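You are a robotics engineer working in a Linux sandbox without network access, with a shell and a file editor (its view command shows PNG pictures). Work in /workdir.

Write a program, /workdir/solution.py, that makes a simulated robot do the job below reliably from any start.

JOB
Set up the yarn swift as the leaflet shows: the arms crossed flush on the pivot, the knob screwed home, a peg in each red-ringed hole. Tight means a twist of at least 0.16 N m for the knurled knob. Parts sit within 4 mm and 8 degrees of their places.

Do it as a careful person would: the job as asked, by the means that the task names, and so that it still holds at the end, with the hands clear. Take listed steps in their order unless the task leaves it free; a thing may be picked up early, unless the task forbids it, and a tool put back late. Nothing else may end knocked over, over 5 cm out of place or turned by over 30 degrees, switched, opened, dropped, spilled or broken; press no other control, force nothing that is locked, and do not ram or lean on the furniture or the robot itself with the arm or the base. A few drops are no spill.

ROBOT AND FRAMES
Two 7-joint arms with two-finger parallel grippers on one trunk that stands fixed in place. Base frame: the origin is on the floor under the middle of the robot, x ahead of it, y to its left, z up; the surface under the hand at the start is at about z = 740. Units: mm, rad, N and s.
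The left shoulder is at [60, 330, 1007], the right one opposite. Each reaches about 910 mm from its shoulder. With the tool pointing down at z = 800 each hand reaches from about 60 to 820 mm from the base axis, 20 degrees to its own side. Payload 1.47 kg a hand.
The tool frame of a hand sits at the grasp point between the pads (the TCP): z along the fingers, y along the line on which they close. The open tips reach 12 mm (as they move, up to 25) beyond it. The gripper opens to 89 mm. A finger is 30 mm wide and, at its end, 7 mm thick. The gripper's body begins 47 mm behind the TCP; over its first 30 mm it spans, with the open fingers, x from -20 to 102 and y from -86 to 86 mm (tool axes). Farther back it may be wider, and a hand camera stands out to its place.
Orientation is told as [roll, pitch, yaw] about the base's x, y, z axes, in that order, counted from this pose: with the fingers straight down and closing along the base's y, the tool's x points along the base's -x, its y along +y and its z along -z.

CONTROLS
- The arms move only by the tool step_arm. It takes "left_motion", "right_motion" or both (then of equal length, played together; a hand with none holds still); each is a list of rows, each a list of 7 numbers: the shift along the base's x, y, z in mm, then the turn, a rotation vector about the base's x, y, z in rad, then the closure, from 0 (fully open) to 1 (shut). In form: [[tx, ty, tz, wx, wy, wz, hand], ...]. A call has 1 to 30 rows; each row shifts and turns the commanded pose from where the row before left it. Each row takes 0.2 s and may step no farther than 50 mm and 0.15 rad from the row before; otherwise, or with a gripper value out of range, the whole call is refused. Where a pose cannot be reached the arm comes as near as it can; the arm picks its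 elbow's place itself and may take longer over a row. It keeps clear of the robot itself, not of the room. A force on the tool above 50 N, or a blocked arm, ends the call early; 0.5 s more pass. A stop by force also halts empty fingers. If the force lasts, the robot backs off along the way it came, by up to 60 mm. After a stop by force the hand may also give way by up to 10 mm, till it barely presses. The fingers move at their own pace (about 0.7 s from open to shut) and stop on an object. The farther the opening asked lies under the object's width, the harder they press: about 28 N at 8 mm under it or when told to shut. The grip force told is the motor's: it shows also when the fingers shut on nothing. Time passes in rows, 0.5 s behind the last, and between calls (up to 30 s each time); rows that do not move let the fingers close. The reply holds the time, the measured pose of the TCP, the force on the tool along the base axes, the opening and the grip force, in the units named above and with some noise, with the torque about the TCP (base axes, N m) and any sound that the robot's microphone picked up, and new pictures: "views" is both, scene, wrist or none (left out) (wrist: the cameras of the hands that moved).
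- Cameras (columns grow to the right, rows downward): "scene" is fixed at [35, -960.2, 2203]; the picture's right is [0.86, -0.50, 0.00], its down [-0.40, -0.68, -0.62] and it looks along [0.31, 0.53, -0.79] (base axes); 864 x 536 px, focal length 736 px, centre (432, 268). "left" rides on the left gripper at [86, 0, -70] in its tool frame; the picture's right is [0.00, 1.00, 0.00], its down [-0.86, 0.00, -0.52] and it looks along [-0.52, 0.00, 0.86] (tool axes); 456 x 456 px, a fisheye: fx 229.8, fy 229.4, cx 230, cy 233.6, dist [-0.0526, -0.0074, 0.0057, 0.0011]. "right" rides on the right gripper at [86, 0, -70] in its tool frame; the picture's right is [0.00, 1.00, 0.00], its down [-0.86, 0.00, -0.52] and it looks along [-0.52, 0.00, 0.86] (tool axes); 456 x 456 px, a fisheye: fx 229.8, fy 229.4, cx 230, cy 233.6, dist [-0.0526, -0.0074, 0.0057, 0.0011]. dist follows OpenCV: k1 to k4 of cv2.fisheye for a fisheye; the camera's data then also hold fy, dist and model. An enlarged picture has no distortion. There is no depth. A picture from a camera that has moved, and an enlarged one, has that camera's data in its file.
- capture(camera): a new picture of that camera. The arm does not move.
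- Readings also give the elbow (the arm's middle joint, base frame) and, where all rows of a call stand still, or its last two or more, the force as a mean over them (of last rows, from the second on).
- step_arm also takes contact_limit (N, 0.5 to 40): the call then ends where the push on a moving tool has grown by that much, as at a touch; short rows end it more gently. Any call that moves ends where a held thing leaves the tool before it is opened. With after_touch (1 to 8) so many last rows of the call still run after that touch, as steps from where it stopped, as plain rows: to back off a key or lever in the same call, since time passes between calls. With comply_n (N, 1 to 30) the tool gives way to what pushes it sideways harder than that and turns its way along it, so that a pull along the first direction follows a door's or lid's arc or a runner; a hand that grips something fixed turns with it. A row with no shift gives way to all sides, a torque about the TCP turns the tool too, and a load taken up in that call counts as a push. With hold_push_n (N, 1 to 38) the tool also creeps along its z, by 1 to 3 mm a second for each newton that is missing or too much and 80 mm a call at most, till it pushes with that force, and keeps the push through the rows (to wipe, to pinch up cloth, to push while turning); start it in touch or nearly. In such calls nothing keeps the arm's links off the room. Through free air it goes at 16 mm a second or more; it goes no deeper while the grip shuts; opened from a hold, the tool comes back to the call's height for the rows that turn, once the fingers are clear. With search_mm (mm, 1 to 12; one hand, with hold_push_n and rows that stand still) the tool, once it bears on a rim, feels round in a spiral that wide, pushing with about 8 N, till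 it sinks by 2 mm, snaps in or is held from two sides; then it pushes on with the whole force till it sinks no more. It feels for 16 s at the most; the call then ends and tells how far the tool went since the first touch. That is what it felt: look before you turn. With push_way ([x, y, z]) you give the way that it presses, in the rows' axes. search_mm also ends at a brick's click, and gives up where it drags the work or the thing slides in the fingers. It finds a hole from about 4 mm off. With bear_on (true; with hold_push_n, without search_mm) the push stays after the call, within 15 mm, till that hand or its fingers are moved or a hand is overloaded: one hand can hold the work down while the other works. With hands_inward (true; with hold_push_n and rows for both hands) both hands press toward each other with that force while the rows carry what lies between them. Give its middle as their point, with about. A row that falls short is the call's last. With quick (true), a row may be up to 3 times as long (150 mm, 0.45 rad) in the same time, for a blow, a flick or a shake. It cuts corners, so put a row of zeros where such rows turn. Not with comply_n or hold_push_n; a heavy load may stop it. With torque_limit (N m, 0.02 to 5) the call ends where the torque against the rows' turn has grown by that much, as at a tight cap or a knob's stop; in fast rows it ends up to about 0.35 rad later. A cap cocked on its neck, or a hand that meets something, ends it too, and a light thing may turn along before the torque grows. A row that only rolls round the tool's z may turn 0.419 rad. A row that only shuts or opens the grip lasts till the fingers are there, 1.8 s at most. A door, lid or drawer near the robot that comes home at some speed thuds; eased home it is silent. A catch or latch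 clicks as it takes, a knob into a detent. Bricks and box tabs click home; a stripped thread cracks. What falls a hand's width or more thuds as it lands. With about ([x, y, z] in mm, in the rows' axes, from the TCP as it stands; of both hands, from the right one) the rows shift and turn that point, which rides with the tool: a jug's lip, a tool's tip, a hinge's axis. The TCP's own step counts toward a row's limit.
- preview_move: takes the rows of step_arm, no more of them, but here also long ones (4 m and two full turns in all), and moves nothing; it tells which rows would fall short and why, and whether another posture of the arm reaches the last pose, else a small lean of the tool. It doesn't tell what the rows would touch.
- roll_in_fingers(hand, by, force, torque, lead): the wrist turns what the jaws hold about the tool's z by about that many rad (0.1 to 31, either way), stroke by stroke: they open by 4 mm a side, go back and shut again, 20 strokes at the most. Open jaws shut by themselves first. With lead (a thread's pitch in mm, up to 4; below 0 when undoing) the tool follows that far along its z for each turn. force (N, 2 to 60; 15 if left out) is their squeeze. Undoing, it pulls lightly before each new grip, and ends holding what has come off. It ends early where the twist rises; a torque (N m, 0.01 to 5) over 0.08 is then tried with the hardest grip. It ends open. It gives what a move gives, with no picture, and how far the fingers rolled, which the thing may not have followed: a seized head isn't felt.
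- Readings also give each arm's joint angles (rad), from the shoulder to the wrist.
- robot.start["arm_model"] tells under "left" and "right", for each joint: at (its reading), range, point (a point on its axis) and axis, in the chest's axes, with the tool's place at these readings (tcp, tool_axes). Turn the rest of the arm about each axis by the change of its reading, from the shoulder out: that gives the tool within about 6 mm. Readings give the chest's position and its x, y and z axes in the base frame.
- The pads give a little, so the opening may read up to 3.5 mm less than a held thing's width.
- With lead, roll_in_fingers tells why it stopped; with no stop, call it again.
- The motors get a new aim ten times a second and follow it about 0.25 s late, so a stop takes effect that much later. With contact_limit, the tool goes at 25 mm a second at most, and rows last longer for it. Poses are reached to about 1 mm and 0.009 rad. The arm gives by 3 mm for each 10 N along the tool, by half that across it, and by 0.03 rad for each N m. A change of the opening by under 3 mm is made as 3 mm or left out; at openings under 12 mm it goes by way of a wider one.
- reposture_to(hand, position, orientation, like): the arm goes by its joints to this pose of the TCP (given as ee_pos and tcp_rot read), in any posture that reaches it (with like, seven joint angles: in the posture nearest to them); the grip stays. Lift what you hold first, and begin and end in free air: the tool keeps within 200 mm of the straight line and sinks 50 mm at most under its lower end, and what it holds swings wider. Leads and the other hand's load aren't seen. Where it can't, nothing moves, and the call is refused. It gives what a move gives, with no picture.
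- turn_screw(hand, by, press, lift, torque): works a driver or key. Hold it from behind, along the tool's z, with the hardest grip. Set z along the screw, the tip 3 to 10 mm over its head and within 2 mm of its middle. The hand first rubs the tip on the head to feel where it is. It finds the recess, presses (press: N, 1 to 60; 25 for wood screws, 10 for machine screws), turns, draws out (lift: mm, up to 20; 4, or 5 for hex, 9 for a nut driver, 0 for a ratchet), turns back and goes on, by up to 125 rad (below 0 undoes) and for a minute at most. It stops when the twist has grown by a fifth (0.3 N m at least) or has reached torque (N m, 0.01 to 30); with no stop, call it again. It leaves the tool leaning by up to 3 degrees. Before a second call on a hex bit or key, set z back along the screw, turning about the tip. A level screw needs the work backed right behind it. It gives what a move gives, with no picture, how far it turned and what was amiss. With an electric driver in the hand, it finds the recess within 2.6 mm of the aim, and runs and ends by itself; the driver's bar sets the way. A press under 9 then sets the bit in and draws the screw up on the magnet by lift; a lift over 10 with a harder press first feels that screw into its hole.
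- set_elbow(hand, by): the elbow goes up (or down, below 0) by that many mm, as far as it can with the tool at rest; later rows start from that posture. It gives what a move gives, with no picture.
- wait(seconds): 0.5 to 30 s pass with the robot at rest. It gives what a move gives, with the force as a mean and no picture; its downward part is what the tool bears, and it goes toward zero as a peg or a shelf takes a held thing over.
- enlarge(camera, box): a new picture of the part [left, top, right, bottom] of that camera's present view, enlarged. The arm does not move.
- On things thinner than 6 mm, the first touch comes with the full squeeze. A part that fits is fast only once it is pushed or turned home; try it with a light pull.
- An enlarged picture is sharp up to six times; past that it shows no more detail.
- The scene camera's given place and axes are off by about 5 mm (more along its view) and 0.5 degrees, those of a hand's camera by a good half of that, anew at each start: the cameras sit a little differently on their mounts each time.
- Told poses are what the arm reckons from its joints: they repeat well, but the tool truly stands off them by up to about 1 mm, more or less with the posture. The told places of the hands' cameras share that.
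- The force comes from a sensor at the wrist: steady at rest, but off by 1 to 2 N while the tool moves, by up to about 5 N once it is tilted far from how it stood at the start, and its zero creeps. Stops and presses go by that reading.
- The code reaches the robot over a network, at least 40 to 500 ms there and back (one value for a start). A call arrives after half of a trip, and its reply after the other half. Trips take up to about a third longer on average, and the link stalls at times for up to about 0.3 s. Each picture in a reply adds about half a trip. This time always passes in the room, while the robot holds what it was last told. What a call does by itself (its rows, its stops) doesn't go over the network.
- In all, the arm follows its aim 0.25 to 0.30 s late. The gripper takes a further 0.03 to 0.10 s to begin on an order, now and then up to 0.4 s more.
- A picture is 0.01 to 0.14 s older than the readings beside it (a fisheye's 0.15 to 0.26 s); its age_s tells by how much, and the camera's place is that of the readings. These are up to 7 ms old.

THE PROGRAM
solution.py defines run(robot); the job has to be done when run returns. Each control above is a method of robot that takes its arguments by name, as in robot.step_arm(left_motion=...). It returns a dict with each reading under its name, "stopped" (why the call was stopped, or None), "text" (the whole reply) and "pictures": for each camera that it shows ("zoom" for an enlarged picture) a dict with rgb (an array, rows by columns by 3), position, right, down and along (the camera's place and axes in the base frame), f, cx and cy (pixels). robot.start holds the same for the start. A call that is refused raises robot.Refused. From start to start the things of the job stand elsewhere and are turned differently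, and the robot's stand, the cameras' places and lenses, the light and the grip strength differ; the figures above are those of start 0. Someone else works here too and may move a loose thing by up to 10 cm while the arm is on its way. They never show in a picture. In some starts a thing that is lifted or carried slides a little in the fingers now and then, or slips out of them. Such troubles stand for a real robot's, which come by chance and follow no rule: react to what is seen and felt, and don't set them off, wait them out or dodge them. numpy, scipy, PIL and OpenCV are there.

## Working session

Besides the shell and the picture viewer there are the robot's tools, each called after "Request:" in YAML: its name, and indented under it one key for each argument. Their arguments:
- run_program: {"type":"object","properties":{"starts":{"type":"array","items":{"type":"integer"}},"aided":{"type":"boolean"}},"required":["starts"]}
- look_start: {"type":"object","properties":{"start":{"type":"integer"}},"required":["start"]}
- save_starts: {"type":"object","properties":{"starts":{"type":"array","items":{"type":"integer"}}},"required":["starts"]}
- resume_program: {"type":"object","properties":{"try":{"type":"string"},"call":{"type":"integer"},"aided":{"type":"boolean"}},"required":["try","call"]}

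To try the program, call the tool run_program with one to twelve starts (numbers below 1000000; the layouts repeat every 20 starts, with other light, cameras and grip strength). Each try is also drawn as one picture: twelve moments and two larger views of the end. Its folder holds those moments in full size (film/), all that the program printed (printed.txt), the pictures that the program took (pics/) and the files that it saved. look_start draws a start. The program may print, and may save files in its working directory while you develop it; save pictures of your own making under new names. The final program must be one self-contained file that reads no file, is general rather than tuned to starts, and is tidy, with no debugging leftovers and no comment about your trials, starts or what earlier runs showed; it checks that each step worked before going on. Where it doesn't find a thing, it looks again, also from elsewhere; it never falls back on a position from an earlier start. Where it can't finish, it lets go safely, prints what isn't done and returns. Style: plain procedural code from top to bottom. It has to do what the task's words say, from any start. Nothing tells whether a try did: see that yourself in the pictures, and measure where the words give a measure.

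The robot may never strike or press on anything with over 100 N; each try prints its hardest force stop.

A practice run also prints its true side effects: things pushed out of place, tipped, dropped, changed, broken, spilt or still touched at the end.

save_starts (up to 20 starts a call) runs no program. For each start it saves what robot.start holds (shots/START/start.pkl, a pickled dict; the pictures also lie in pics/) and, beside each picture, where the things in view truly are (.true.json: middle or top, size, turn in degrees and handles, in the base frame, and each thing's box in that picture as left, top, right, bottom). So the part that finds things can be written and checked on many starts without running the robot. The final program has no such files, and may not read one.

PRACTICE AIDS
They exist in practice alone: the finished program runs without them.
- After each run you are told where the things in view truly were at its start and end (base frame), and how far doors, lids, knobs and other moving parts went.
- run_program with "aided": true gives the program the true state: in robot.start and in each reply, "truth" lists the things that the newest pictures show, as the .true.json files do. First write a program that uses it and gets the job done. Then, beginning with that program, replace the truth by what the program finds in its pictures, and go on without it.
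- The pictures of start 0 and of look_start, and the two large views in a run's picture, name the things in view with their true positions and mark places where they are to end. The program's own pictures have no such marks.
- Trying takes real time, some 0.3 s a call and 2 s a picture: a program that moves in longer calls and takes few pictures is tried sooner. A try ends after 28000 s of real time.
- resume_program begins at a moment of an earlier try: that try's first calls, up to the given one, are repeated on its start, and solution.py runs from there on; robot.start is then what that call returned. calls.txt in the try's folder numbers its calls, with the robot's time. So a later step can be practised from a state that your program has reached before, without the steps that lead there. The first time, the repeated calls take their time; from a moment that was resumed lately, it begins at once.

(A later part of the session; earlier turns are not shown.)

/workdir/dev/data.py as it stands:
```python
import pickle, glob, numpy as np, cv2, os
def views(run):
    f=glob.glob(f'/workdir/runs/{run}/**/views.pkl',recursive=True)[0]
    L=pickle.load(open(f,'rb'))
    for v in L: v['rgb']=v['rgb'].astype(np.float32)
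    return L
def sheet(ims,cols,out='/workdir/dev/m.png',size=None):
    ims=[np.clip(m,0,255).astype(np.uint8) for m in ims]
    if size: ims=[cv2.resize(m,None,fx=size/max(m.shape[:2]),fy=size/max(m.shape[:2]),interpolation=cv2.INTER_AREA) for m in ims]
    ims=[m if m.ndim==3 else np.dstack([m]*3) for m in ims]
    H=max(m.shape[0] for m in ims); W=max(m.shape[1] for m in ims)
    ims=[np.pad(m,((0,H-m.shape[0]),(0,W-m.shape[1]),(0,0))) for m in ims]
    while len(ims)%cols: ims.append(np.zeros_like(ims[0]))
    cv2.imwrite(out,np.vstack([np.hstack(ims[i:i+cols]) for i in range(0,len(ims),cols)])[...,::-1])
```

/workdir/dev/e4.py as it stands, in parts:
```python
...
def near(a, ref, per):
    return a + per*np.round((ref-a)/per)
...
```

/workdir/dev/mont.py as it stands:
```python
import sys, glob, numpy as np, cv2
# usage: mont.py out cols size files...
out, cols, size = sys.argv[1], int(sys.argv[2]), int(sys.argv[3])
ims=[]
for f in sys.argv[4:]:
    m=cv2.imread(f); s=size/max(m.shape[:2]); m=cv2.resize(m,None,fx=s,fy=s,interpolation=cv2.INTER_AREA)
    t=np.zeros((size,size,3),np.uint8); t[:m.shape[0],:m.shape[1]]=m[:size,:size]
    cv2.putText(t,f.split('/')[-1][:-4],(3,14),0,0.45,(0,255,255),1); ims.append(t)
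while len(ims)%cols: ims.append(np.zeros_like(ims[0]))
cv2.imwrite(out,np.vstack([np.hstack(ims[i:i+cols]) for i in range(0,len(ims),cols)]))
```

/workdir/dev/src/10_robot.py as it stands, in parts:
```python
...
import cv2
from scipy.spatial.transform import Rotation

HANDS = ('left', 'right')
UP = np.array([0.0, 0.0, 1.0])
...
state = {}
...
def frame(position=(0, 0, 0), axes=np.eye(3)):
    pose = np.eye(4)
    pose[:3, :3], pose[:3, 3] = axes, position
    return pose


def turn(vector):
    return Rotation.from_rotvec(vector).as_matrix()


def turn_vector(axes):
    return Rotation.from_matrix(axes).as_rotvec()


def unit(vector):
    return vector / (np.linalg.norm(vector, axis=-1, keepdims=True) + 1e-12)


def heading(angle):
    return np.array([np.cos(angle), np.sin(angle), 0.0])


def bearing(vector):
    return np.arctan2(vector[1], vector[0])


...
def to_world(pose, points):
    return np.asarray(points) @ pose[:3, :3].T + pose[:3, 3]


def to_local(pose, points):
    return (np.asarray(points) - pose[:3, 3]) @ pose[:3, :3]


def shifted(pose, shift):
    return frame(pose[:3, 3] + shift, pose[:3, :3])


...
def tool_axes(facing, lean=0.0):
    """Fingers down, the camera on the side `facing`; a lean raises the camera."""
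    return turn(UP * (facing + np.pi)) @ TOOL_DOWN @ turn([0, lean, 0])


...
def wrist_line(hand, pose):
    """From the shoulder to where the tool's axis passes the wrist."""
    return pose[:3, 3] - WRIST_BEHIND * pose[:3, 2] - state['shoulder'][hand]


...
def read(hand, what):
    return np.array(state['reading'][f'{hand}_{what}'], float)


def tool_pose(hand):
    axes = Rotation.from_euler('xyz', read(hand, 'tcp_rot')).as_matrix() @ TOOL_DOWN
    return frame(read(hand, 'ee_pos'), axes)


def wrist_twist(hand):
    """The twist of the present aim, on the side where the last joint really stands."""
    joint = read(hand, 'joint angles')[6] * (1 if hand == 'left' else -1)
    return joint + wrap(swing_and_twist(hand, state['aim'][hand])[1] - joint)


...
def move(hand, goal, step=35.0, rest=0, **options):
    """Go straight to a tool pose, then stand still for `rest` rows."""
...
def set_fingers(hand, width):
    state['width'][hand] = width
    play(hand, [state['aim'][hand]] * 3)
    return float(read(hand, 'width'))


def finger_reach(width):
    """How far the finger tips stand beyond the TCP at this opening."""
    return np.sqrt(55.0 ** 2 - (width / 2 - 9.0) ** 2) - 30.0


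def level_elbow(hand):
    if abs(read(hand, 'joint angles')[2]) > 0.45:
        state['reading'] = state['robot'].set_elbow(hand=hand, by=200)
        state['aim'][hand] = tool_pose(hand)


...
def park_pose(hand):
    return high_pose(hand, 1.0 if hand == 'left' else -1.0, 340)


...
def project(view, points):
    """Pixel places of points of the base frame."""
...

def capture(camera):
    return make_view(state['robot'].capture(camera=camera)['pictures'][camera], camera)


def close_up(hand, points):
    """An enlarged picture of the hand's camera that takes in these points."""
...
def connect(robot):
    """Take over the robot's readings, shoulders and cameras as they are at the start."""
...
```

View /workdir/dev/m.png

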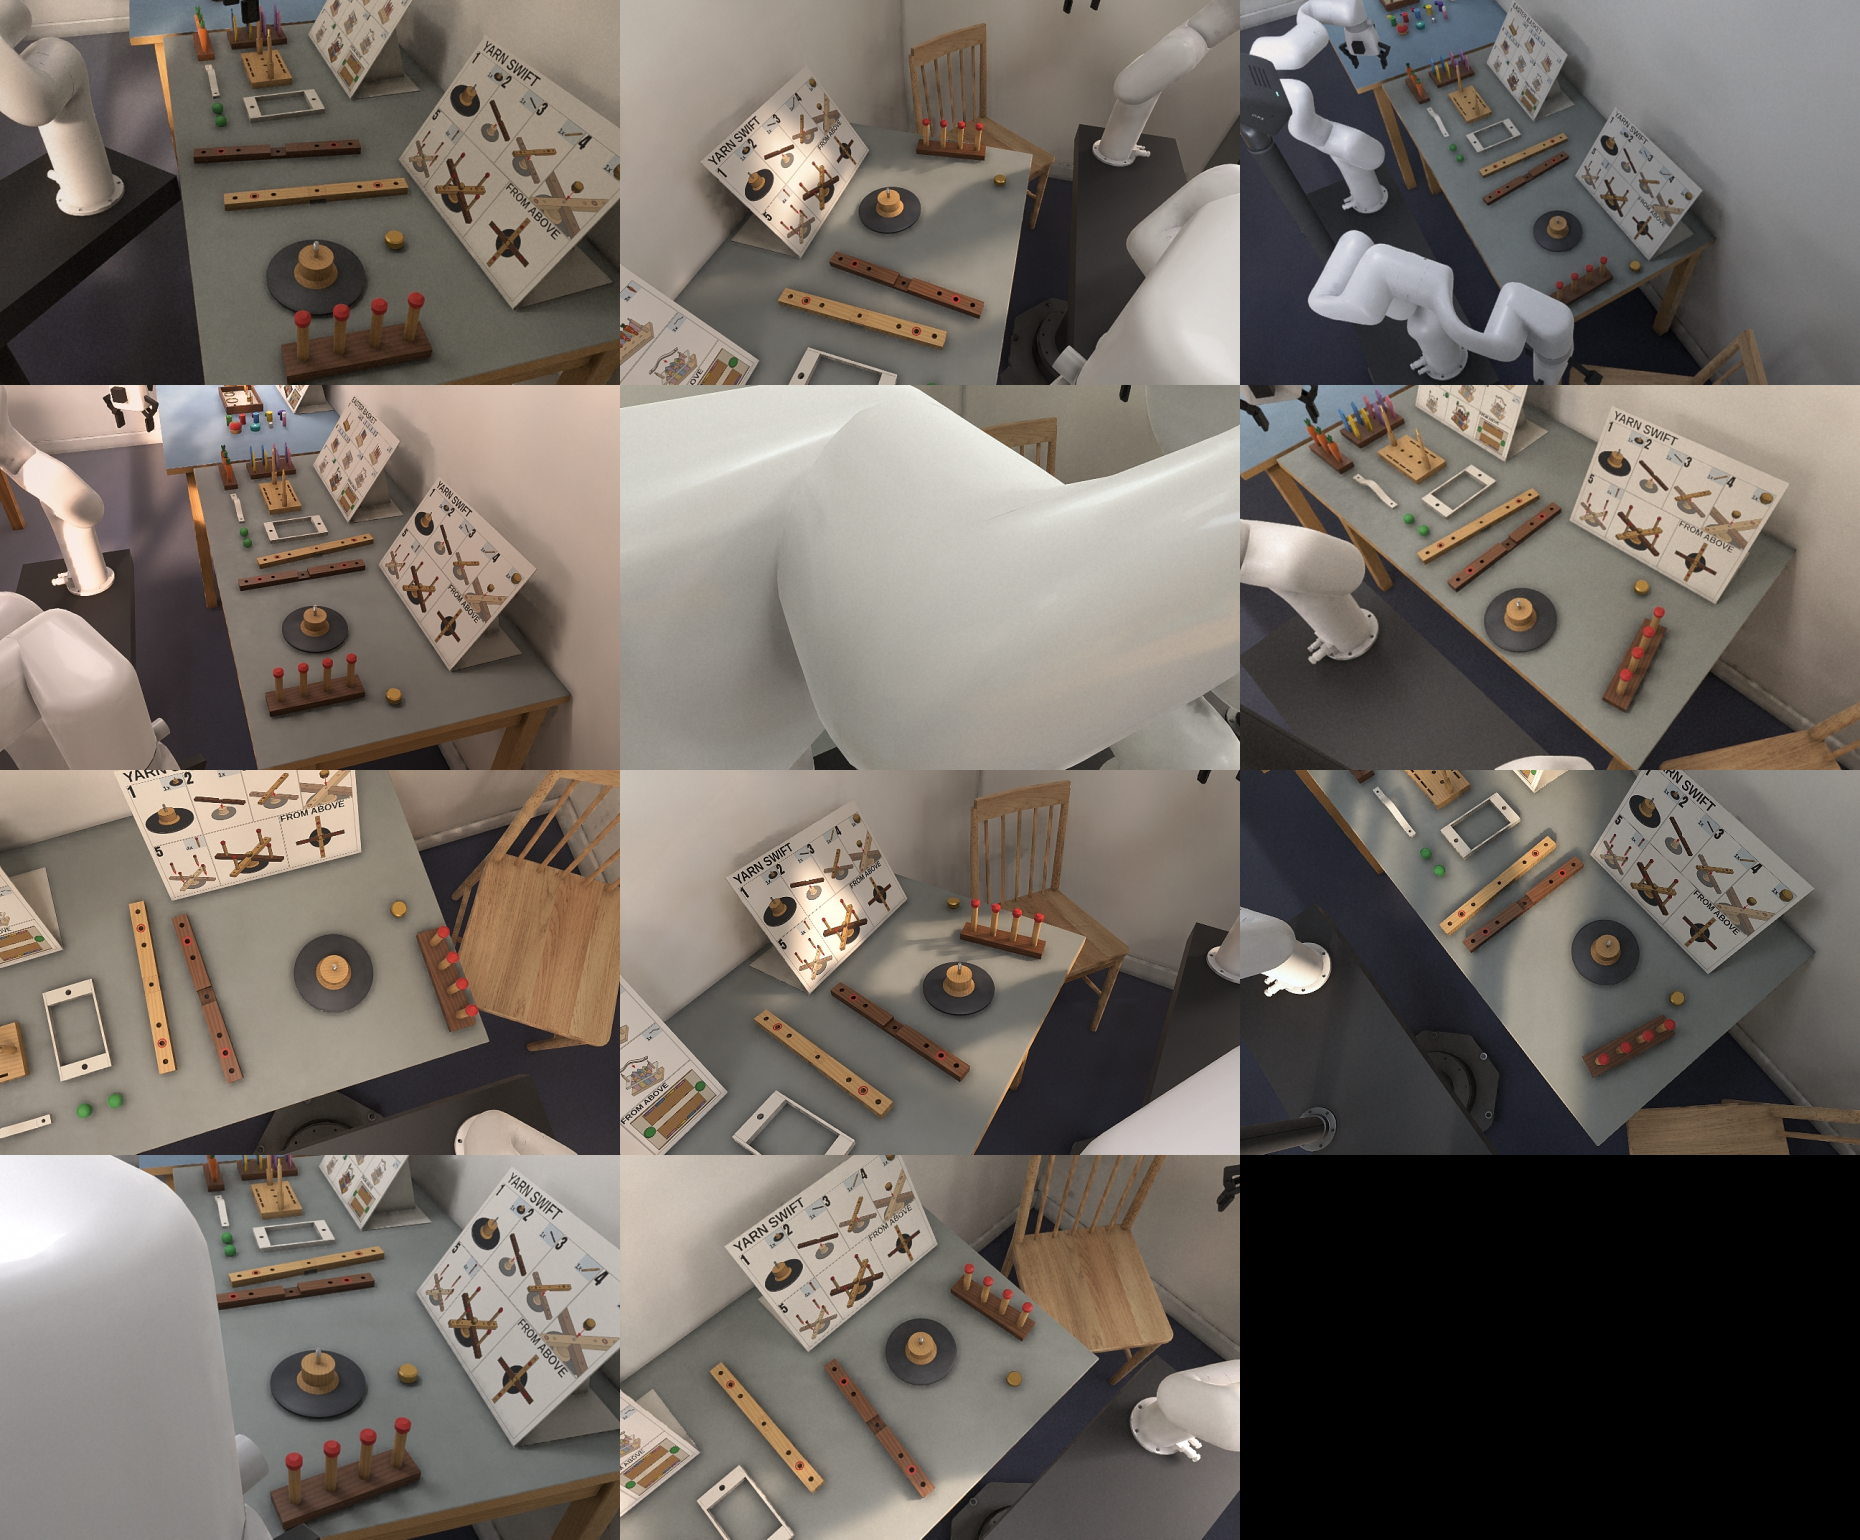

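```bash
cd /workdir/dev; cat > t.py <<'E'
from data import *
ims=[]
for r in ('011_start8','010_start12'):
    L=views(r); S=[v['rgb'] for v in L if v['tag']=='survey']
    ims+= [S[i] for i in (0,2,4,9,7,5)]
sheet(ims,4,size=400)
E
python t.py
```

```text
(no output)
```

View /workdir/dev/m.png

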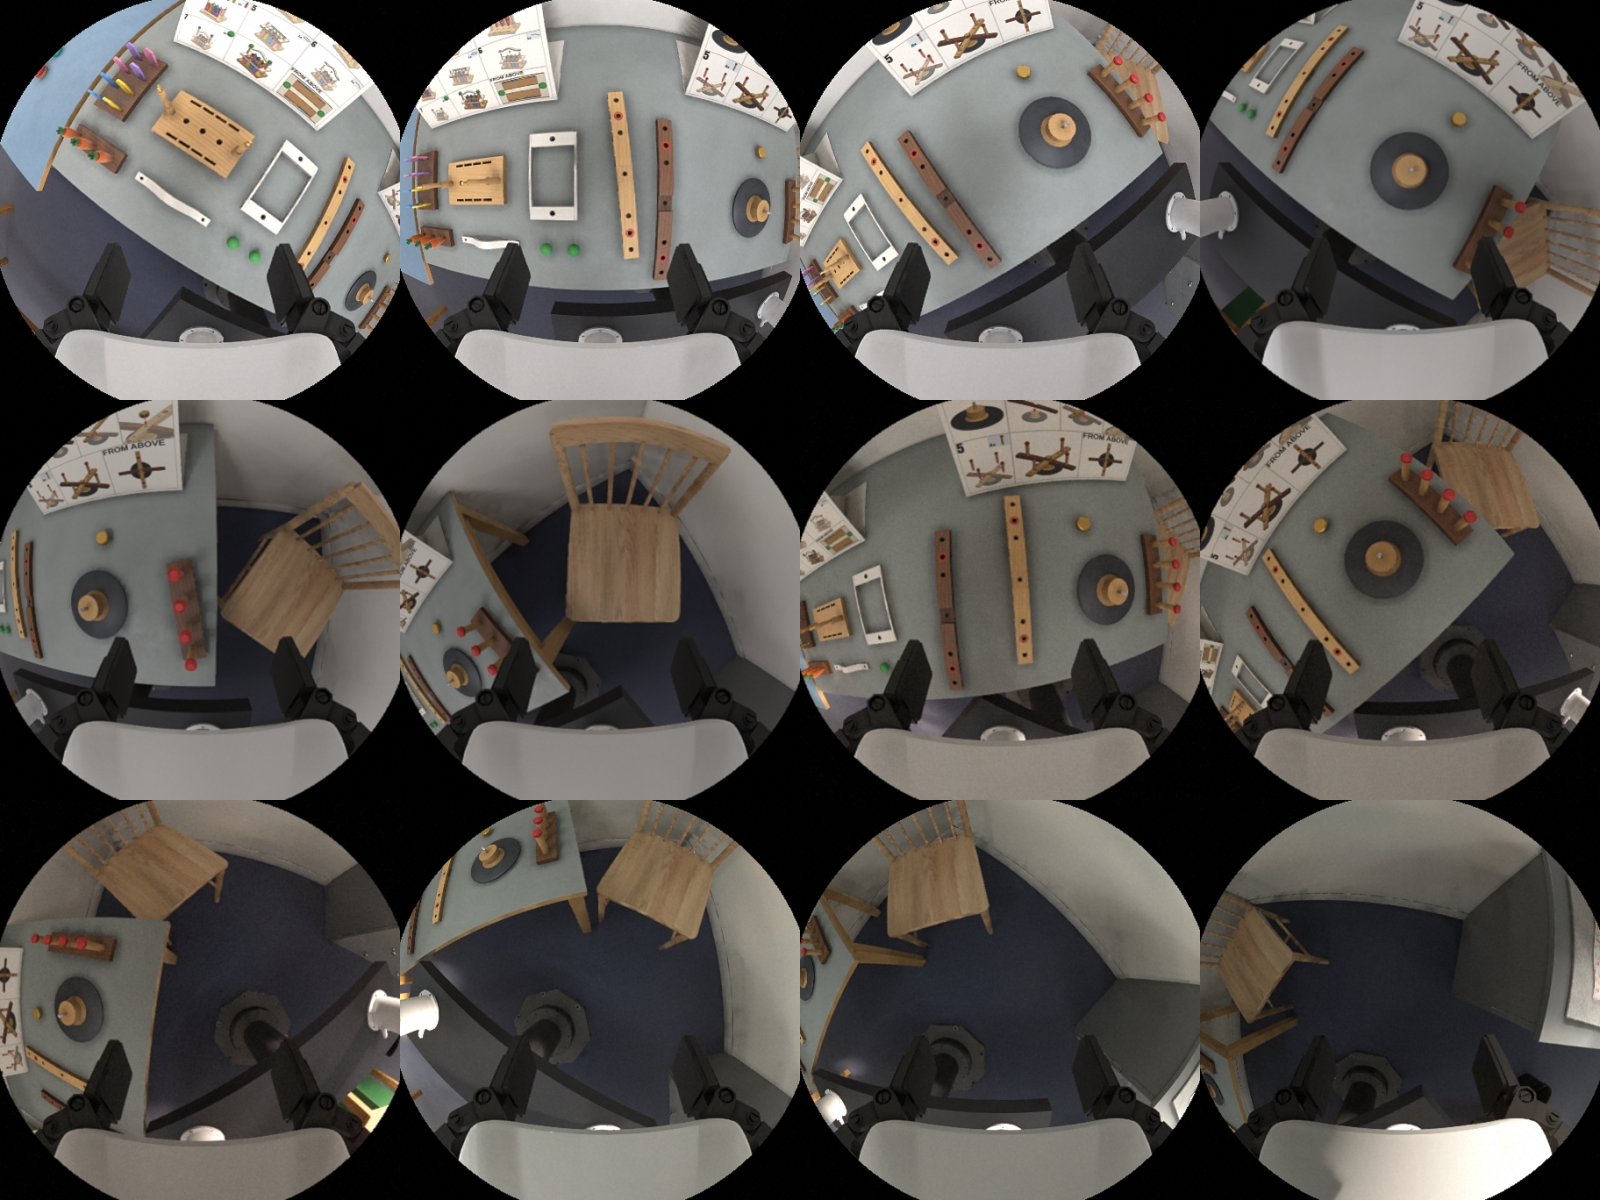

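```bash
cd /workdir/dev; cat > t.py <<'E'
from data import *
import json,glob
exec(open('src/10_robot.py').read())
runs=[os.path.basename(r) for r in sorted(glob.glob('../runs/01[01]_*'))]
def feat(rgb):
    l=np.log(rgb+8); return np.stack([l[...,0]-l[...,1],l[...,1]-l[...,2],l.mean(-1)],-1)
D={}
for r in runs:
    L=views(r); T={}
    for v in L[:11]:
        for t in v['truth'] or []: T[(t['name'],tuple(t['centre']))]=t
    for v in L[1:11]:
        F=feat(cv2.GaussianBlur(v['rgb'],(0,0),0.7))
        def s(pts):
            px=project(v,np.array(pts,float)); ok=(np.hypot(px[:,0]-228,px[:,1]-228)<215)&(px[:,1]<265)
            if not ok.all(): return None
            return np.median(F[np.round(px[:,1]).astype(int),np.round(px[:,0]).astype(int)],0)
        for (n,c),t in T.items():
            P=frame([c[0],c[1],0],turn(UP*np.radians(t['yaw'])))
            o={}
            if 'swift arm' in n:
                o[n]=(s(to_world(P,[[x,0,758] for x in(-140,-103,-60,-40,40,60,103,140)])),s(to_world(P,[[x,y,740] for x in(-140,-60,60,140) for y in(-35,35)])))
                o['ring '+n]=(s(to_world(P,[[122,8,758],[122,-8,758],[130,0,758],[114,0,758]])),o[n][1])
                o['hole '+n]=(s(to_world(P,[[x,0,758] for x in (-159,-84.5,84.5,159)])),o[n][1])
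            if n=='swift base':
                tb=s(to_world(P,[heading(a)*105+UP*740 for a in np.arange(8)*.785]))
                o['hub']=(s(to_world(P,[heading(a)*17+UP*790 for a in np.arange(8)*.785])),tb)
                o['disc']=(s(to_world(P,[heading(a)*65+UP*750 for a in np.arange(8)*.785])),tb)
                o['table']=(tb,tb)
            if n=='knurled knob': o[n]=(s(to_world(P,[heading(a)*7+UP*763 for a in np.arange(4)*1.57])),s(to_world(P,[heading(a)*35+UP*740 for a in np.arange(8)*.785])))
            if n=='yarn peg': o[n]=(s(to_world(P,[[0,0,849]])),np.zeros(3))
            if n=='felt carrot': o[n]=(s(to_world(P,[[0,0,800]])),np.zeros(3))
            for k,(a,b) in o.items():
                if a is not None and b is not None: D.setdefault(k,[]).append(np.r_[a,a-b])
np.set_printoptions(precision=2,suppress=True,linewidth=160)
for k,a in sorted(D.items()):
    a=np.array(a); print(k,len(a)); 
    for q in (2,50,98): print('   ',q,np.percentile(a,q,axis=0))
E
python t.py
```

```text
dark swift arm 37
    2 [ 0.27  0.17  4.29  0.17  0.07 -0.36]
    50 [ 0.35  0.25  4.47  0.33  0.19 -0.28]
    98 [ 0.41  0.32  4.79  0.37  0.25 -0.11]
disc 58
    2 [-0.05 -0.08  3.96 -0.01 -0.08 -0.74]
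    50 [ 0.03  0.01  4.19  0.01 -0.06 -0.66]
    98 [ 0.12  0.04  4.5   0.02 -0.04 -0.55]
felt carrot 46
    2 [-0.29  0.35  4.17 -0.29  0.35  4.17]
    50 [0.6  0.52 4.43 0.6  0.52 4.43]
    98 [0.7  0.71 4.79 0.7  0.71 4.79]
hole dark swift arm 36
    2 [ 0.28  0.19  3.05  0.18  0.08 -1.59]
    50 [ 0.42  0.3   3.79  0.38  0.25 -0.86]
    98 [ 0.68  0.48  4.57  0.64  0.39 -0.31]
hole pale swift arm 38
    2 [ 0.21  0.34  3.78  0.11  0.19 -0.9 ]
    50 [ 0.3   0.47  4.3   0.28  0.41 -0.44]
    98 [0.45 0.76 5.09 0.4  0.68 0.15]
hub 58
    2 [ 0.2   0.3   4.6   0.21  0.26 -0.13]
    50 [0.26 0.38 4.85 0.25 0.33 0.  ]
    98 [0.34 0.48 5.13 0.27 0.38 0.12]
knurled knob 64
    2 [ 0.16  0.3   4.45  0.14  0.24 -0.16]
    50 [0.25 0.58 4.73 0.23 0.53 0.02]
    98 [0.28 0.65 5.03 0.26 0.56 0.17]
pale swift arm 41
    2 [0.18 0.3  4.79 0.1  0.15 0.12]
    50 [0.25 0.39 4.93 0.22 0.32 0.21]
    98 [0.29 0.43 5.21 0.24 0.36 0.4 ]
ring dark swift arm 37
    2 [ 0.44  0.08  4.28  0.32  0.05 -0.45]
    50 [ 0.58  0.2   4.44  0.56  0.13 -0.31]
    98 [ 0.74  0.36  4.79  0.7   0.28 -0.07]
ring pale swift arm 41
    2 [ 0.28  0.28  4.56  0.18  0.15 -0.15]
    50 [ 0.4   0.36  4.73  0.35  0.29 -0.01]
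    98 [0.53 0.43 5.18 0.49 0.36 0.29]
table 58
    2 [-0.06 -0.02  4.62  0.    0.    0.  ]
    50 [0.02 0.07 4.86 0.   0.   0.  ]
    98 [0.1  0.11 5.12 0.   0.   0.  ]
yarn peg 186
    2 [ 0.74 -0.03  4.19  0.74 -0.03  4.19]
    50 [0.98 0.07 4.53 0.98 0.07 4.53]
    98 [1.22 0.17 4.81 1.22 0.17 4.81]
```

```bash
cd /workdir/dev
cat > src/30_fit.py <<'E'


# ---------------------------------------------------------------- fitting edges

def edge_peaks(view, pixels, normals, reach):
    """Along each normal, the offsets (px) and strengths (0..1) of the clearest colour steps."""
    offsets = np.arange(-reach, reach + 1.0)
    line = pixels[:, None] + offsets[:, None] * normals[:, None]
    aside = normals[:, None, ::-1] * [1, -1]
    colour = np.mean([sample(view['rgb'], line + shift * aside) for shift in np.linspace(-3, 3, 7)], 0)
    slope = gaussian_filter1d(colour, 1.3, axis=1, order=1)
    grey = slope.mean(-1, keepdims=True)
    size = np.linalg.norm(grey + 3 * (slope - grey), axis=-1) / (colour.mean((1, 2))[:, None] + 30)
    before, here, after = size[:, :-2], size[:, 1:-1], size[:, 2:]
    clear = (here > before) & (here >= after) & (here > 0.012) & in_picture(view, line[:, 1:-1], 5)
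    places = offsets[1:-1] + 0.5 * (after - before) / np.maximum(2 * here - before - after, 1e-6)
    strengths = clear * here ** 2 / (here ** 2 + 0.03 ** 2)
    best = np.argsort(-strengths, axis=1)[:, :6]
    return np.take_along_axis(places * clear, best, 1), np.take_along_axis(strengths, best, 1)


def nudged(pose, change, pivot):
    """The pose shifted and turned along its own axes, about a point of its own."""
    axes = turn(change[3:])
    return pose @ frame(change[:3] + pivot - axes @ pivot, axes)


def fit(view, kind, guess, spread, pivot=(0, 0, 0), others=()):
    """Lay a part's edges on a picture. `spread` is how far the guess may be off (mm, rad) along
    the part's axes; `others` are parts that may hide it. Gives the pose and the share of edges met."""
    spread, pivot, change = np.array(spread, float), np.array(pivot, float), np.zeros(6)
    random, share = np.random.default_rng(0), 0.0
    for rough in (True, False, False):
        pose = nudged(guess, change * spread, pivot)
        points, tangents = visible_edges(view, kind, pose, others)
        if len(points) < 20:
            return pose, 0.0
        pixels = project(view, to_world(pose, points))
        normals = unit(project(view, to_world(pose, points + 0.1 * tangents)) - pixels)[:, ::-1] * [1, -1]
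        moved = [project(view, to_world(nudged(guess, (change + 0.01 * step) * spread, pivot), points))
                 for step in np.eye(6)]
        slopes = ((np.array(moved) - pixels) * normals).sum(-1) / 0.01
        scatter = np.median(np.linalg.norm(slopes, axis=0))
        places, strengths = edge_peaks(view, pixels, normals, int(np.clip(3 * scatter, 10, 110)) if rough else 7)
        places = places + (change @ slopes)[:, None]
        pixel = np.linalg.norm(to_world(pose, pivot) - view['pose'][:3, 3]) / view['f']
        trust = min(1.0, 60 / len(points)) / (0.5 ** 2 + (0.15 / pixel) ** 2)

        def agreement(changes, width):
            misses = places - (changes @ slopes)[..., None]
            return strengths * np.exp(-0.5 * (misses / width) ** 2)

        def merit(changes, width):
            return agreement(changes, width).max(-1).mean(-1) - 0.004 * (changes ** 2).sum(-1)

        trials, widths = change[None], [1.5, 1.2, 1.0, 1.0]
        if rough:
            widths = np.geomspace(max(scatter / 4, 1.5), 1.5, 8)
            trials = random.normal(size=(1200, 6)) * np.linspace(0.3, 1.5, 1200)[:, None]
            trials = trials[np.argsort(-merit(trials, widths[0]))[:24]]
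        for width in widths:
            weights = agreement(trials, width)
            weights = trust * weights / (weights.sum(-1, keepdims=True) + 0.2)
            normal = np.einsum('tn,in,jn->tij', weights.sum(-1), slopes, slopes) + np.eye(6)
            trials = np.linalg.solve(normal, ((weights * places).sum(-1) @ slopes.T)[..., None])[..., 0]
        change = trials[np.argmax(merit(trials, 1.5))]
        share = float(agreement(change, 1.5).max(-1).mean())
    return nudged(guess, change * spread, pivot), share
E
cat > src/20_parts.py <<'E'


# ---------------------------------------------------------------- the parts

# Each part's frame has its origin in the middle of its underside (a peg's: at its tip), z up.
ARM_LENGTH, ARM_WIDTH, ARM_HEIGHT, NOTCH = 360.0, 32.0, 18.0, 33.0
PEG_HOLES, PEG_HOLE, PIVOT_HOLE, RING = (84.5, 122.0, 159.0), 10.7, 9.6, 19.0
HUB_TOP, STUD_TOP, PITCH = 50.0, 82.0, 1.25
KNOB_HEIGHT, PEG_LENGTH, PEG_TIP = 23.0, 106.0, 13.0

# Turned parts: (radius, height) from the bottom up.
PROFILES = {
    'base': [(82, 0), (82, 10), (35, 10), (35, 18), (28, 18), (28, HUB_TOP), (4, HUB_TOP), (4, 81), (3.15, STUD_TOP)],
    'knob': [(16.7, 0), (16.7, 20), (13.5, KNOB_HEIGHT)],
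    'peg': [(4.2, 0), (5, 1), (5, PEG_TIP), (8, PEG_TIP), (8, 92), (11, 96), (11, 102), (6, PEG_LENGTH)],
}


def circle(middle, radius, count):
    spokes = np.array([heading(angle) for angle in np.arange(count) * 2 * np.pi / count])
    return np.asarray(middle) + radius * spokes, np.cross(UP, spokes)


def segment(start, end, count):
    start, end = np.array(start, float), np.array(end, float)
    shares = (np.arange(count)[:, None] + 0.5) / count
    return start + shares * (end - start), np.tile(unit(end - start), (count, 1))


def turned_edges(profile, eye):
    """The rims of a turned part, and the outlines of its upright stretches as seen from the eye."""
    edges = [circle(UP * height, radius, int(16 + 1.6 * radius)) for radius, height in profile]
    for (radius, low), (other, high) in zip(profile, profile[1:]):
        if radius == other and np.hypot(*eye[:2]) > 1.5 * radius:
            for side in (-1, 1):
                spoke = radius * heading(bearing(eye) + side * np.arccos(radius / np.hypot(*eye[:2])))
                edges.append(segment(spoke + UP * low, spoke + UP * high, int(2 + (high - low) / 4)))
    return edges


def arm_edges(kind):
    """The rims of an arm's top, of its holes and rings, and of its notch."""
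    end, side, gap, top = ARM_LENGTH / 2, ARM_WIDTH / 2, NOTCH / 2, ARM_HEIGHT
    middle = top / 2 if kind == 'dark arm' else top
    edges = [circle(UP * middle, PIVOT_HOLE / 2, 24)]
    for way in (-1, 1):
        edges += [segment([way * gap, y, top], [way * end, y, top], 30) for y in (-side, side)]
        edges += [segment([-gap, way * side, middle], [gap, way * side, middle], 8),
                  segment([way * end, -side, top], [way * end, side, top], 8),
                  circle([way * PEG_HOLES[1], 0, top], RING / 2, 24)]
        edges += [circle([way * hole, 0, top], PEG_HOLE / 2, 16) for hole in PEG_HOLES]
        if kind == 'dark arm':
            edges.append(segment([way * gap, -side, top], [way * gap, side, top], 14))
    return edges


def inside(kind, points, slack=0.0):
    """Which points (in the part's frame) lie within the part, grown by the slack."""
    x, y, z = np.moveaxis(points, -1, 0)
    if kind in PROFILES:
        radii, heights = np.array(PROFILES[kind]).T
        return (np.hypot(x, y) < np.interp(z, heights, radii) + slack) & (z > -slack) & (z < heights[-1] + slack)
    notch = (abs(x) < NOTCH / 2 - slack) & (z > ARM_HEIGHT / 2 + slack) & (kind == 'dark arm')
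    return ((abs(x) < ARM_LENGTH / 2 + slack) & (abs(y) < ARM_WIDTH / 2 + slack)
            & (abs(z - ARM_HEIGHT / 2) < ARM_HEIGHT / 2 + slack) & ~notch)


def behind_gripper(view, points):
    """Which points the fingers or the gripper's body hide from a hand's camera."""
    eye, points = to_local(view['tool'], view['pose'][:3, 3]), to_local(view['tool'], points)
    rays = points - eye
    hidden = rays[..., 0] < -2.4 * rays[..., 2]
    for x in (-16.0, 0.0, 16.0):
        share = (x - eye[0]) / np.minimum(rays[..., 0], -1e-6)
        y, z = eye[1] + share * rays[..., 1], eye[2] + share * rays[..., 2]
        out, back = abs(y) - view['width'] / 2, finger_reach(view['width']) + 1.5 - z
        hidden |= (share < 1) & (back > 0) & (out > -1) & (out < 10 + 0.45 * back)
    return hidden


def visible_edges(view, kind, pose, others=()):
    """Points on the part's edges that the camera can see, and the edges' directions there."""
    eye = to_local(pose, view['pose'][:3, 3])
    edges = turned_edges(PROFILES[kind], eye) if kind in PROFILES else arm_edges(kind)
    points, tangents = (np.vstack(column) for column in zip(*edges))
    seen = in_picture(view, project(view, to_world(pose, points)), 8) & ~behind_gripper(view, to_world(pose, points))
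    points, tangents = points[seen], tangents[seen]
    rays = points[:, None] + unit(eye - points)[:, None] * np.geomspace(0.5, 160, 90)[:, None]
    hidden = inside(kind, rays, -0.1).any(1)
    for other, place in others:
        hidden |= inside(other, to_local(place, to_world(pose, rays)), 0.7).any(1)
    return points[~hidden], tangents[~hidden]
E
python - <<'E'
s=open('src/10_robot.py').read()
s=s.replace("from scipy.spatial","from scipy.ndimage import gaussian_filter1d\nfrom scipy.spatial")
s=s.replace('''def capture(camera):''','''def in_picture(view, pixels, margin):
    size = np.array(view['rgb'].shape[1::-1])
    seen = ((pixels > margin) & (pixels < size - 1 - margin)).all(-1)
    if view['dist'] is not None:
        seen &= np.linalg.norm(pixels - [view['cx'], view['cy']], axis=-1) < 1.02 * view['f']
    return seen


def sample(image, pixels):
    return cv2.remap(image, pixels.astype(np.float32), None, cv2.INTER_LINEAR, borderMode=cv2.BORDER_REPLICATE)


def capture(camera):''')
open('src/10_robot.py','w').write(s)
E
cat > all.py <<'E'
import glob
from data import *
for _f in sorted(glob.glob('/workdir/dev/src/*.py')): exec(compile(open(_f).read(),_f,'exec'))
RUNS=[os.path.basename(r) for r in sorted(glob.glob('/workdir/runs/01[01]_*'))]
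np.set_printoptions(precision=2,suppress=True,linewidth=170)
def overlay(v,kind,pose,others=(),k=2,im=None):
    if im is None: im=cv2.resize(np.clip(v['rgb'],0,255).astype(np.uint8),None,fx=k,fy=k,interpolation=cv2.INTER_CUBIC)
    p,t=visible_edges(v,kind,pose,others)
    for q in project(v,to_world(pose,p)): cv2.circle(im,tuple(int(round(((c+.5)*k-.5)*16)) for c in q),20,(0,255,0),-1,cv2.LINE_AA,4)
    return im
def true_pose(v,name,near=None):
    l=[t for t in v['truth'] if t['name']==name]
    if not l: return None
    t=l[0] if near is None else min(l,key=lambda t:np.linalg.norm(np.array(t['centre'][:2])-near[:2]))
    return frame([*t['centre'][:2],t['foot_top_z'][0]],turn(UP*np.radians(t['yaw'])))
KIND={'swift base':'base','dark swift arm':'dark arm','pale swift arm':'pale arm','knurled knob':'knob','yarn peg':'peg'}
E
cat > t.py <<'E'
from all import *
import time
L=views('011_start0'); ims=[]
for i in (12,18,22,26,28,30):
    v=L[i]; g=true_pose(v,v['tag'],v['tool'][:3,3]+20*v['tool'][:3,0]); t=time.time()
    p,s=fit(v,KIND[v['tag']],g,[3,3,3,.003,.003,.02],(0,0,50 if 'base' in v['tag'] else 100 if 'peg' in v['tag'] else 18))
    print(v['tag'],p[:3,3]-g[:3,3],s,time.time()-t); ims.append(overlay(v,KIND[v['tag']],p))
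sheet(ims,3,size=640)
E
python t.py
```

```text
pale swift arm [-2.68 -0.32 -3.17] 0.9302729333815194 0.08829474449157715
dark swift arm [-2.89 -1.03 -3.35] 0.9156812111623207 0.01946258544921875
swift base [ 0.28  1.78 -2.8 ] 0.6350095126436327 0.0705718994140625
swift base [-0.42  1.38 -2.32] 0.7915573240021726 0.042415618896484375
knurled knob [ 0.95  0.05 -1.59] 0.5143678590724893 0.025795459747314453
yarn peg [ 1.1   0.44 -2.8 ] 0.7574824091334248 0.031058073043823242
```

View /workdir/dev/m.png

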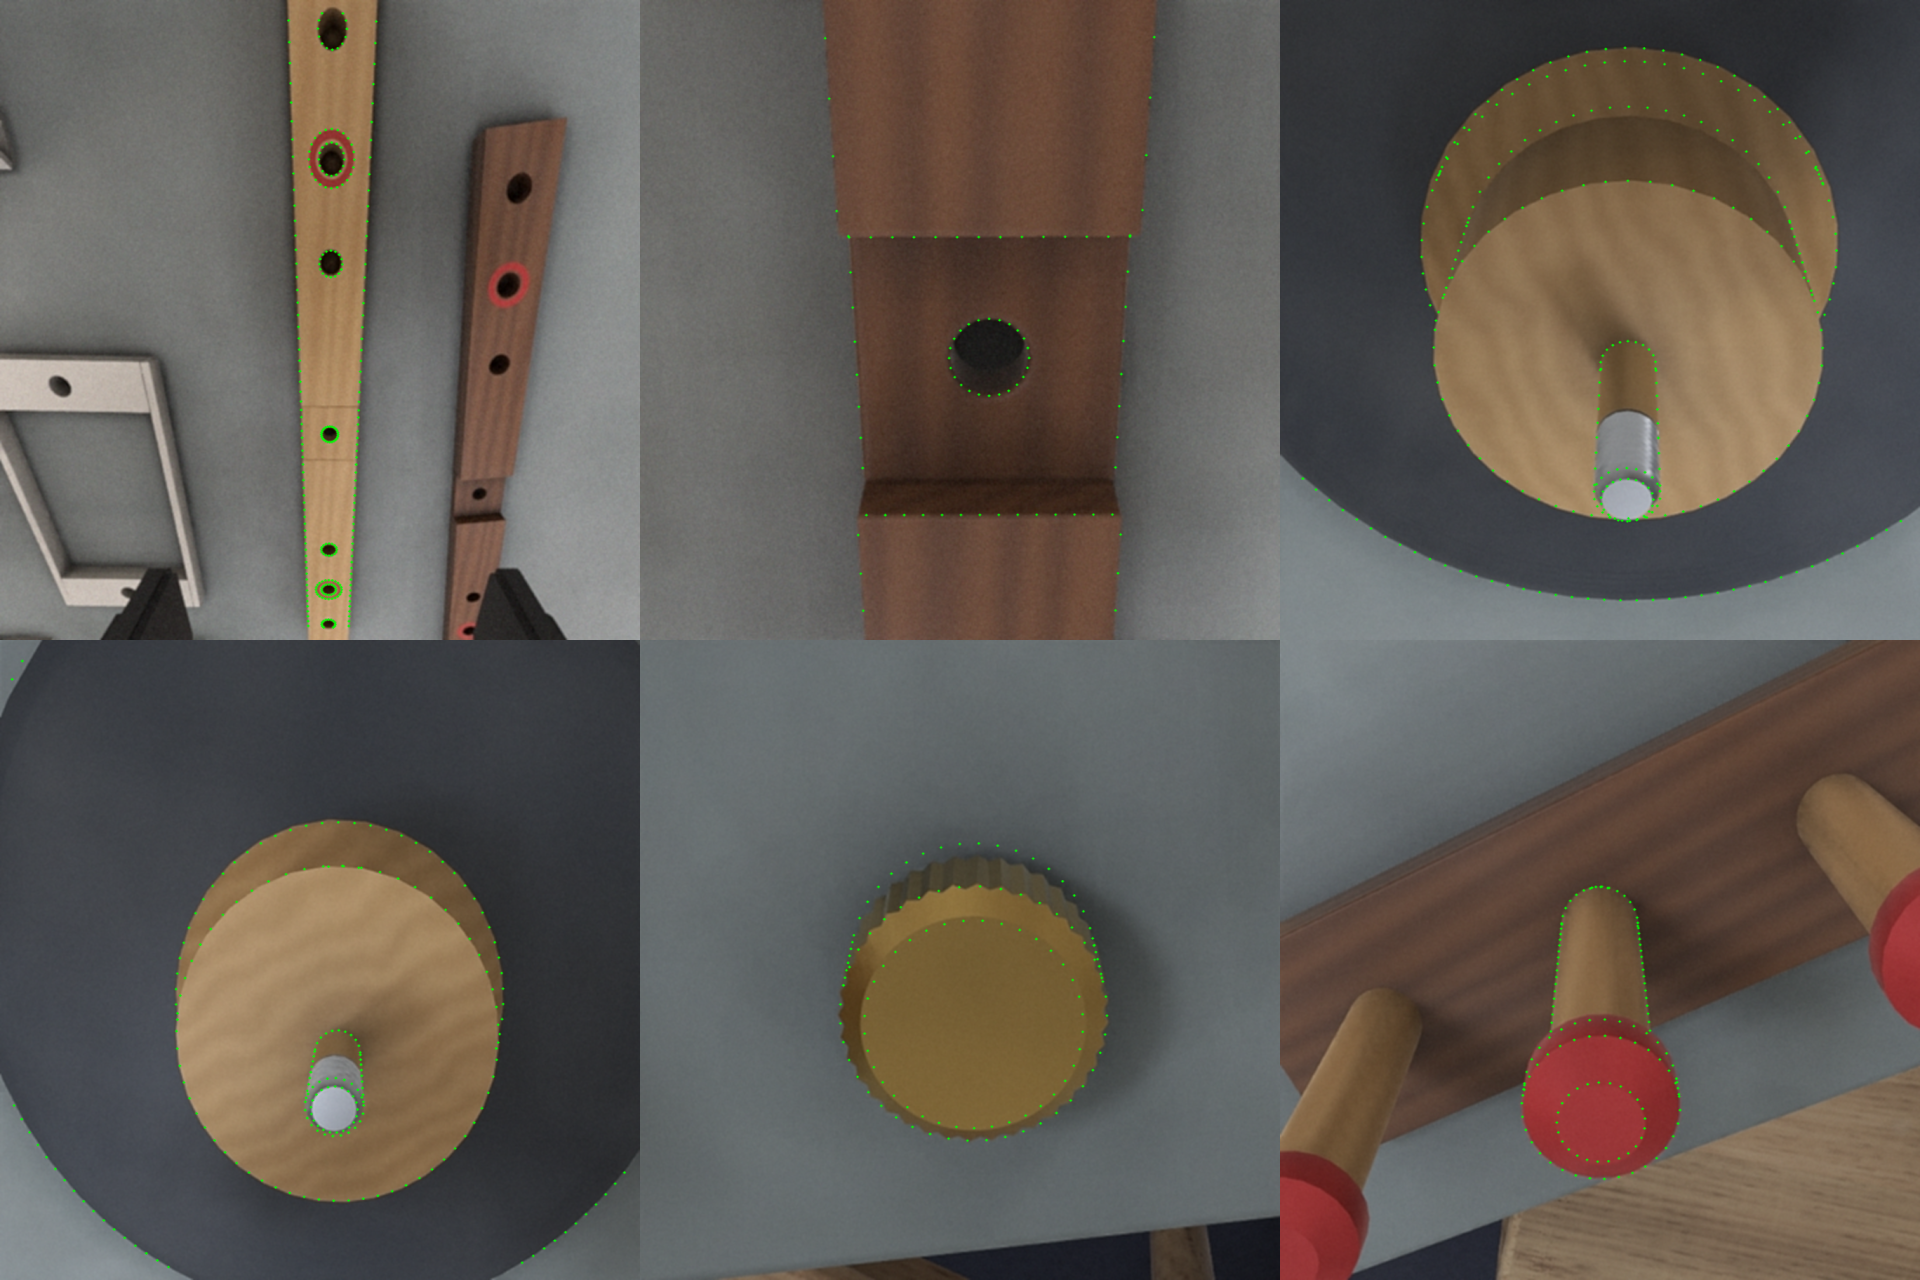

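```bash
cd /workdir; ls runs/004_start9/pics/*.png runs/005_start9/pics/*.png runs/009_start9/pics/*.png | xargs -n 12 echo | sed 's/runs\///g;s/_start9\/pics//g'; python dev/mont.py dev/m.png 6 300 $(ls runs/004_start9/pics/*zoom*.png | tail -6) $(ls runs/005_start9/pics/*zoom*.png | tail -6) $(ls runs/009_start9/pics/*zoom*.png | tail -6)
```

```text
004/000_left.png 004/000_right.png 004/000_scene.png 004/005_left.png 004/008_left.png 004/009_left.png 004/014_left.png 004/016_zoom.png 004/024_zoom.png 004/025_zoom.png 004/030_right.png 004/037_left.png
004/038_zoom.png 004/039_zoom.png 004/051_right.png 004/053_zoom.png 004/055_right.png 004/056_zoom.png 004/061_left.png 004/063_zoom.png 005/000_left.png 005/000_right.png 005/000_scene.png 005/007_left.png
005/010_left.png 005/013_zoom.png 005/016_left.png 005/017_zoom.png 005/019_left.png 005/020_left.png 005/022_zoom.png 005/032_left.png 005/033_zoom.png 005/036_left.png 005/038_left.png 005/039_zoom.png
005/041_left.png 005/044_left.png 005/047_zoom.png 005/050_left.png 005/051_zoom.png 005/052_scene.png 005/054_left.png 005/055_left.png 005/057_zoom.png 005/066_left.png 005/067_zoom.png 005/070_left.png
005/071_left.png 005/072_zoom.png 005/076_right.png 005/079_right.png 005/085_right.png 005/087_right.png 005/088_zoom.png 005/091_right.png 005/092_zoom.png 005/095_scene.png 005/096_scene.png 005/097_scene.png
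005/100_scene.png 005/101_scene.png 005/102_scene.png 005/105_scene.png 005/106_scene.png 005/107_scene.png 009/189_scene.png 009/190_left.png 009/191_right.png 009/202_zoom.png 009/209_scene.png 009/210_zoom.png
009/219_zoom.png 009/228_scene.png 009/229_zoom.png 009/238_zoom.png 009/247_scene.png 009/248_zoom.png 009/254_scene.png 009/256_scene.png 009/258_scene.png 009/260_scene.png 009/262_scene.png 009/264_scene.png
```

View /workdir/dev/m.png

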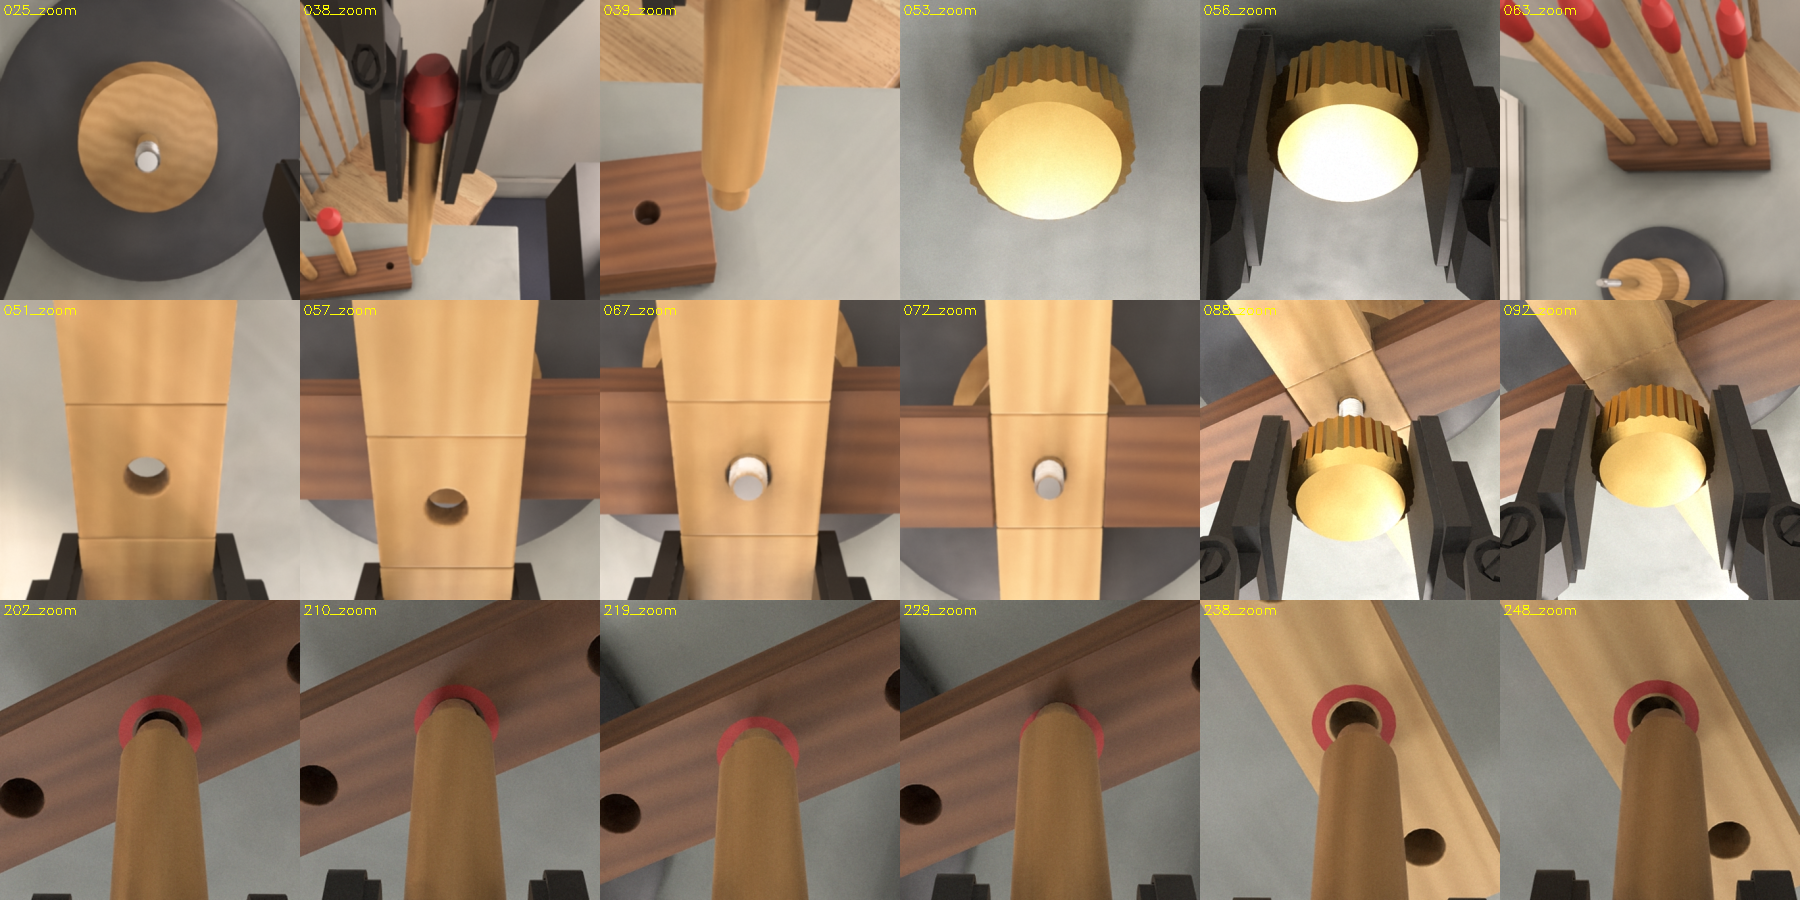

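```bash
cd /workdir/dev; cat > c2.py <<'E'

import pickle
LOG=[]
def keep(tag, view):
    v=dict(view); v['rgb']=v['rgb'].astype(np.uint8); v['tag']=tag; LOG.append(v)
def run(robot):
    connect(robot)
    for h in HANDS:
        move(h,frame([*park_pose(h)[:2,3],1060],tool_axes(bearing(wrist_line(h,park_pose(h)))+np.clip(wrist_twist(h),-2,2))))
        move(h,park_pose(h)); level_elbow(h)
    R,Lh='right','left'
    # side look at the base
    move(Lh,frame([557,30,1000],tool_axes(1.3,-0.8))); move(Lh,frame([565,-60,830],tool_axes(1.3,-0.8)),rest=2)
    keep('base',close_up(Lh,np.array([[557+a,-120,z] for a in(-85,85) for z in (740,822)])))
    keep('base',close_up(Lh,np.array([[557+a,-120,z] for a in(-40,40) for z in (750,822)])))
    move(Lh,frame([450,100,930],tool_axes(1.3,-0.8)))
    for name,p,w,drop in (('peg',[430,-342,850],45,103),('knob',[695,-364,769],55,29)):
        p=np.array(p,float); ax=tool_axes(-1.3)
        state['width'][R]=w
        move(R,frame(p+UP*130,ax)); move(R,frame(p,ax),step=15,rest=1); print(set_fingers(R,0))
        move(R,frame(p+UP*160,ax)); hold=np.array([430,-150,1010.]); move(R,frame(hold,ax),rest=2)
        keep(name+' own',close_up(R,np.array([hold+[a,0,z] for a in(-20,20) for z in (5,-drop)])))
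        move(Lh,frame(hold+[15,75,-drop-5],tool_axes(1.4,-0.8)),rest=2)
        keep(name,close_up(Lh,np.array([hold+[a,0,z] for a in(-20,20) for z in (5,-drop)])))
        keep(name,close_up(Lh,np.array([hold+[a,0,-drop+z] for a in(-20,20) for z in (25,-5)])))
        move(Lh,frame([450,100,930],tool_axes(1.3,-0.8)))
        if name=='peg':
            for d in ([.3,0,0],[.3,0,0],[.3,0,0],[-.3,0,0],[-.3,0,0],[0,.3,0],[0,.3,0],[0,-.3,0],[0,-.3,0],[0,0,-.3],[0,0,-.3],[0,0,-5],[0,0,-5],[0,0,10],[5,0,0],[0,5,0],[-5,-5,0]):
                move(R,shifted(state['aim'][R],d),rest=1); print(d,np.round(tool_pose(R)[:3,3]-state['aim'][R][:3,3],1),np.round(turn_vector(tool_pose(R)[:3,:3]@state['aim'][R][:3,:3].T),3))
        move(R,frame(p+UP*130,ax)); move(R,frame(p+UP*20,ax)); move(R,frame(p,ax),step=3,contact_limit=3); set_fingers(R,w); move(R,frame(p+UP*130,ax))
    pickle.dump(LOG,open('views.pkl','wb'))
E
cat src/10_robot.py c2.py > ../solution.py
```

```text
(no output)
```

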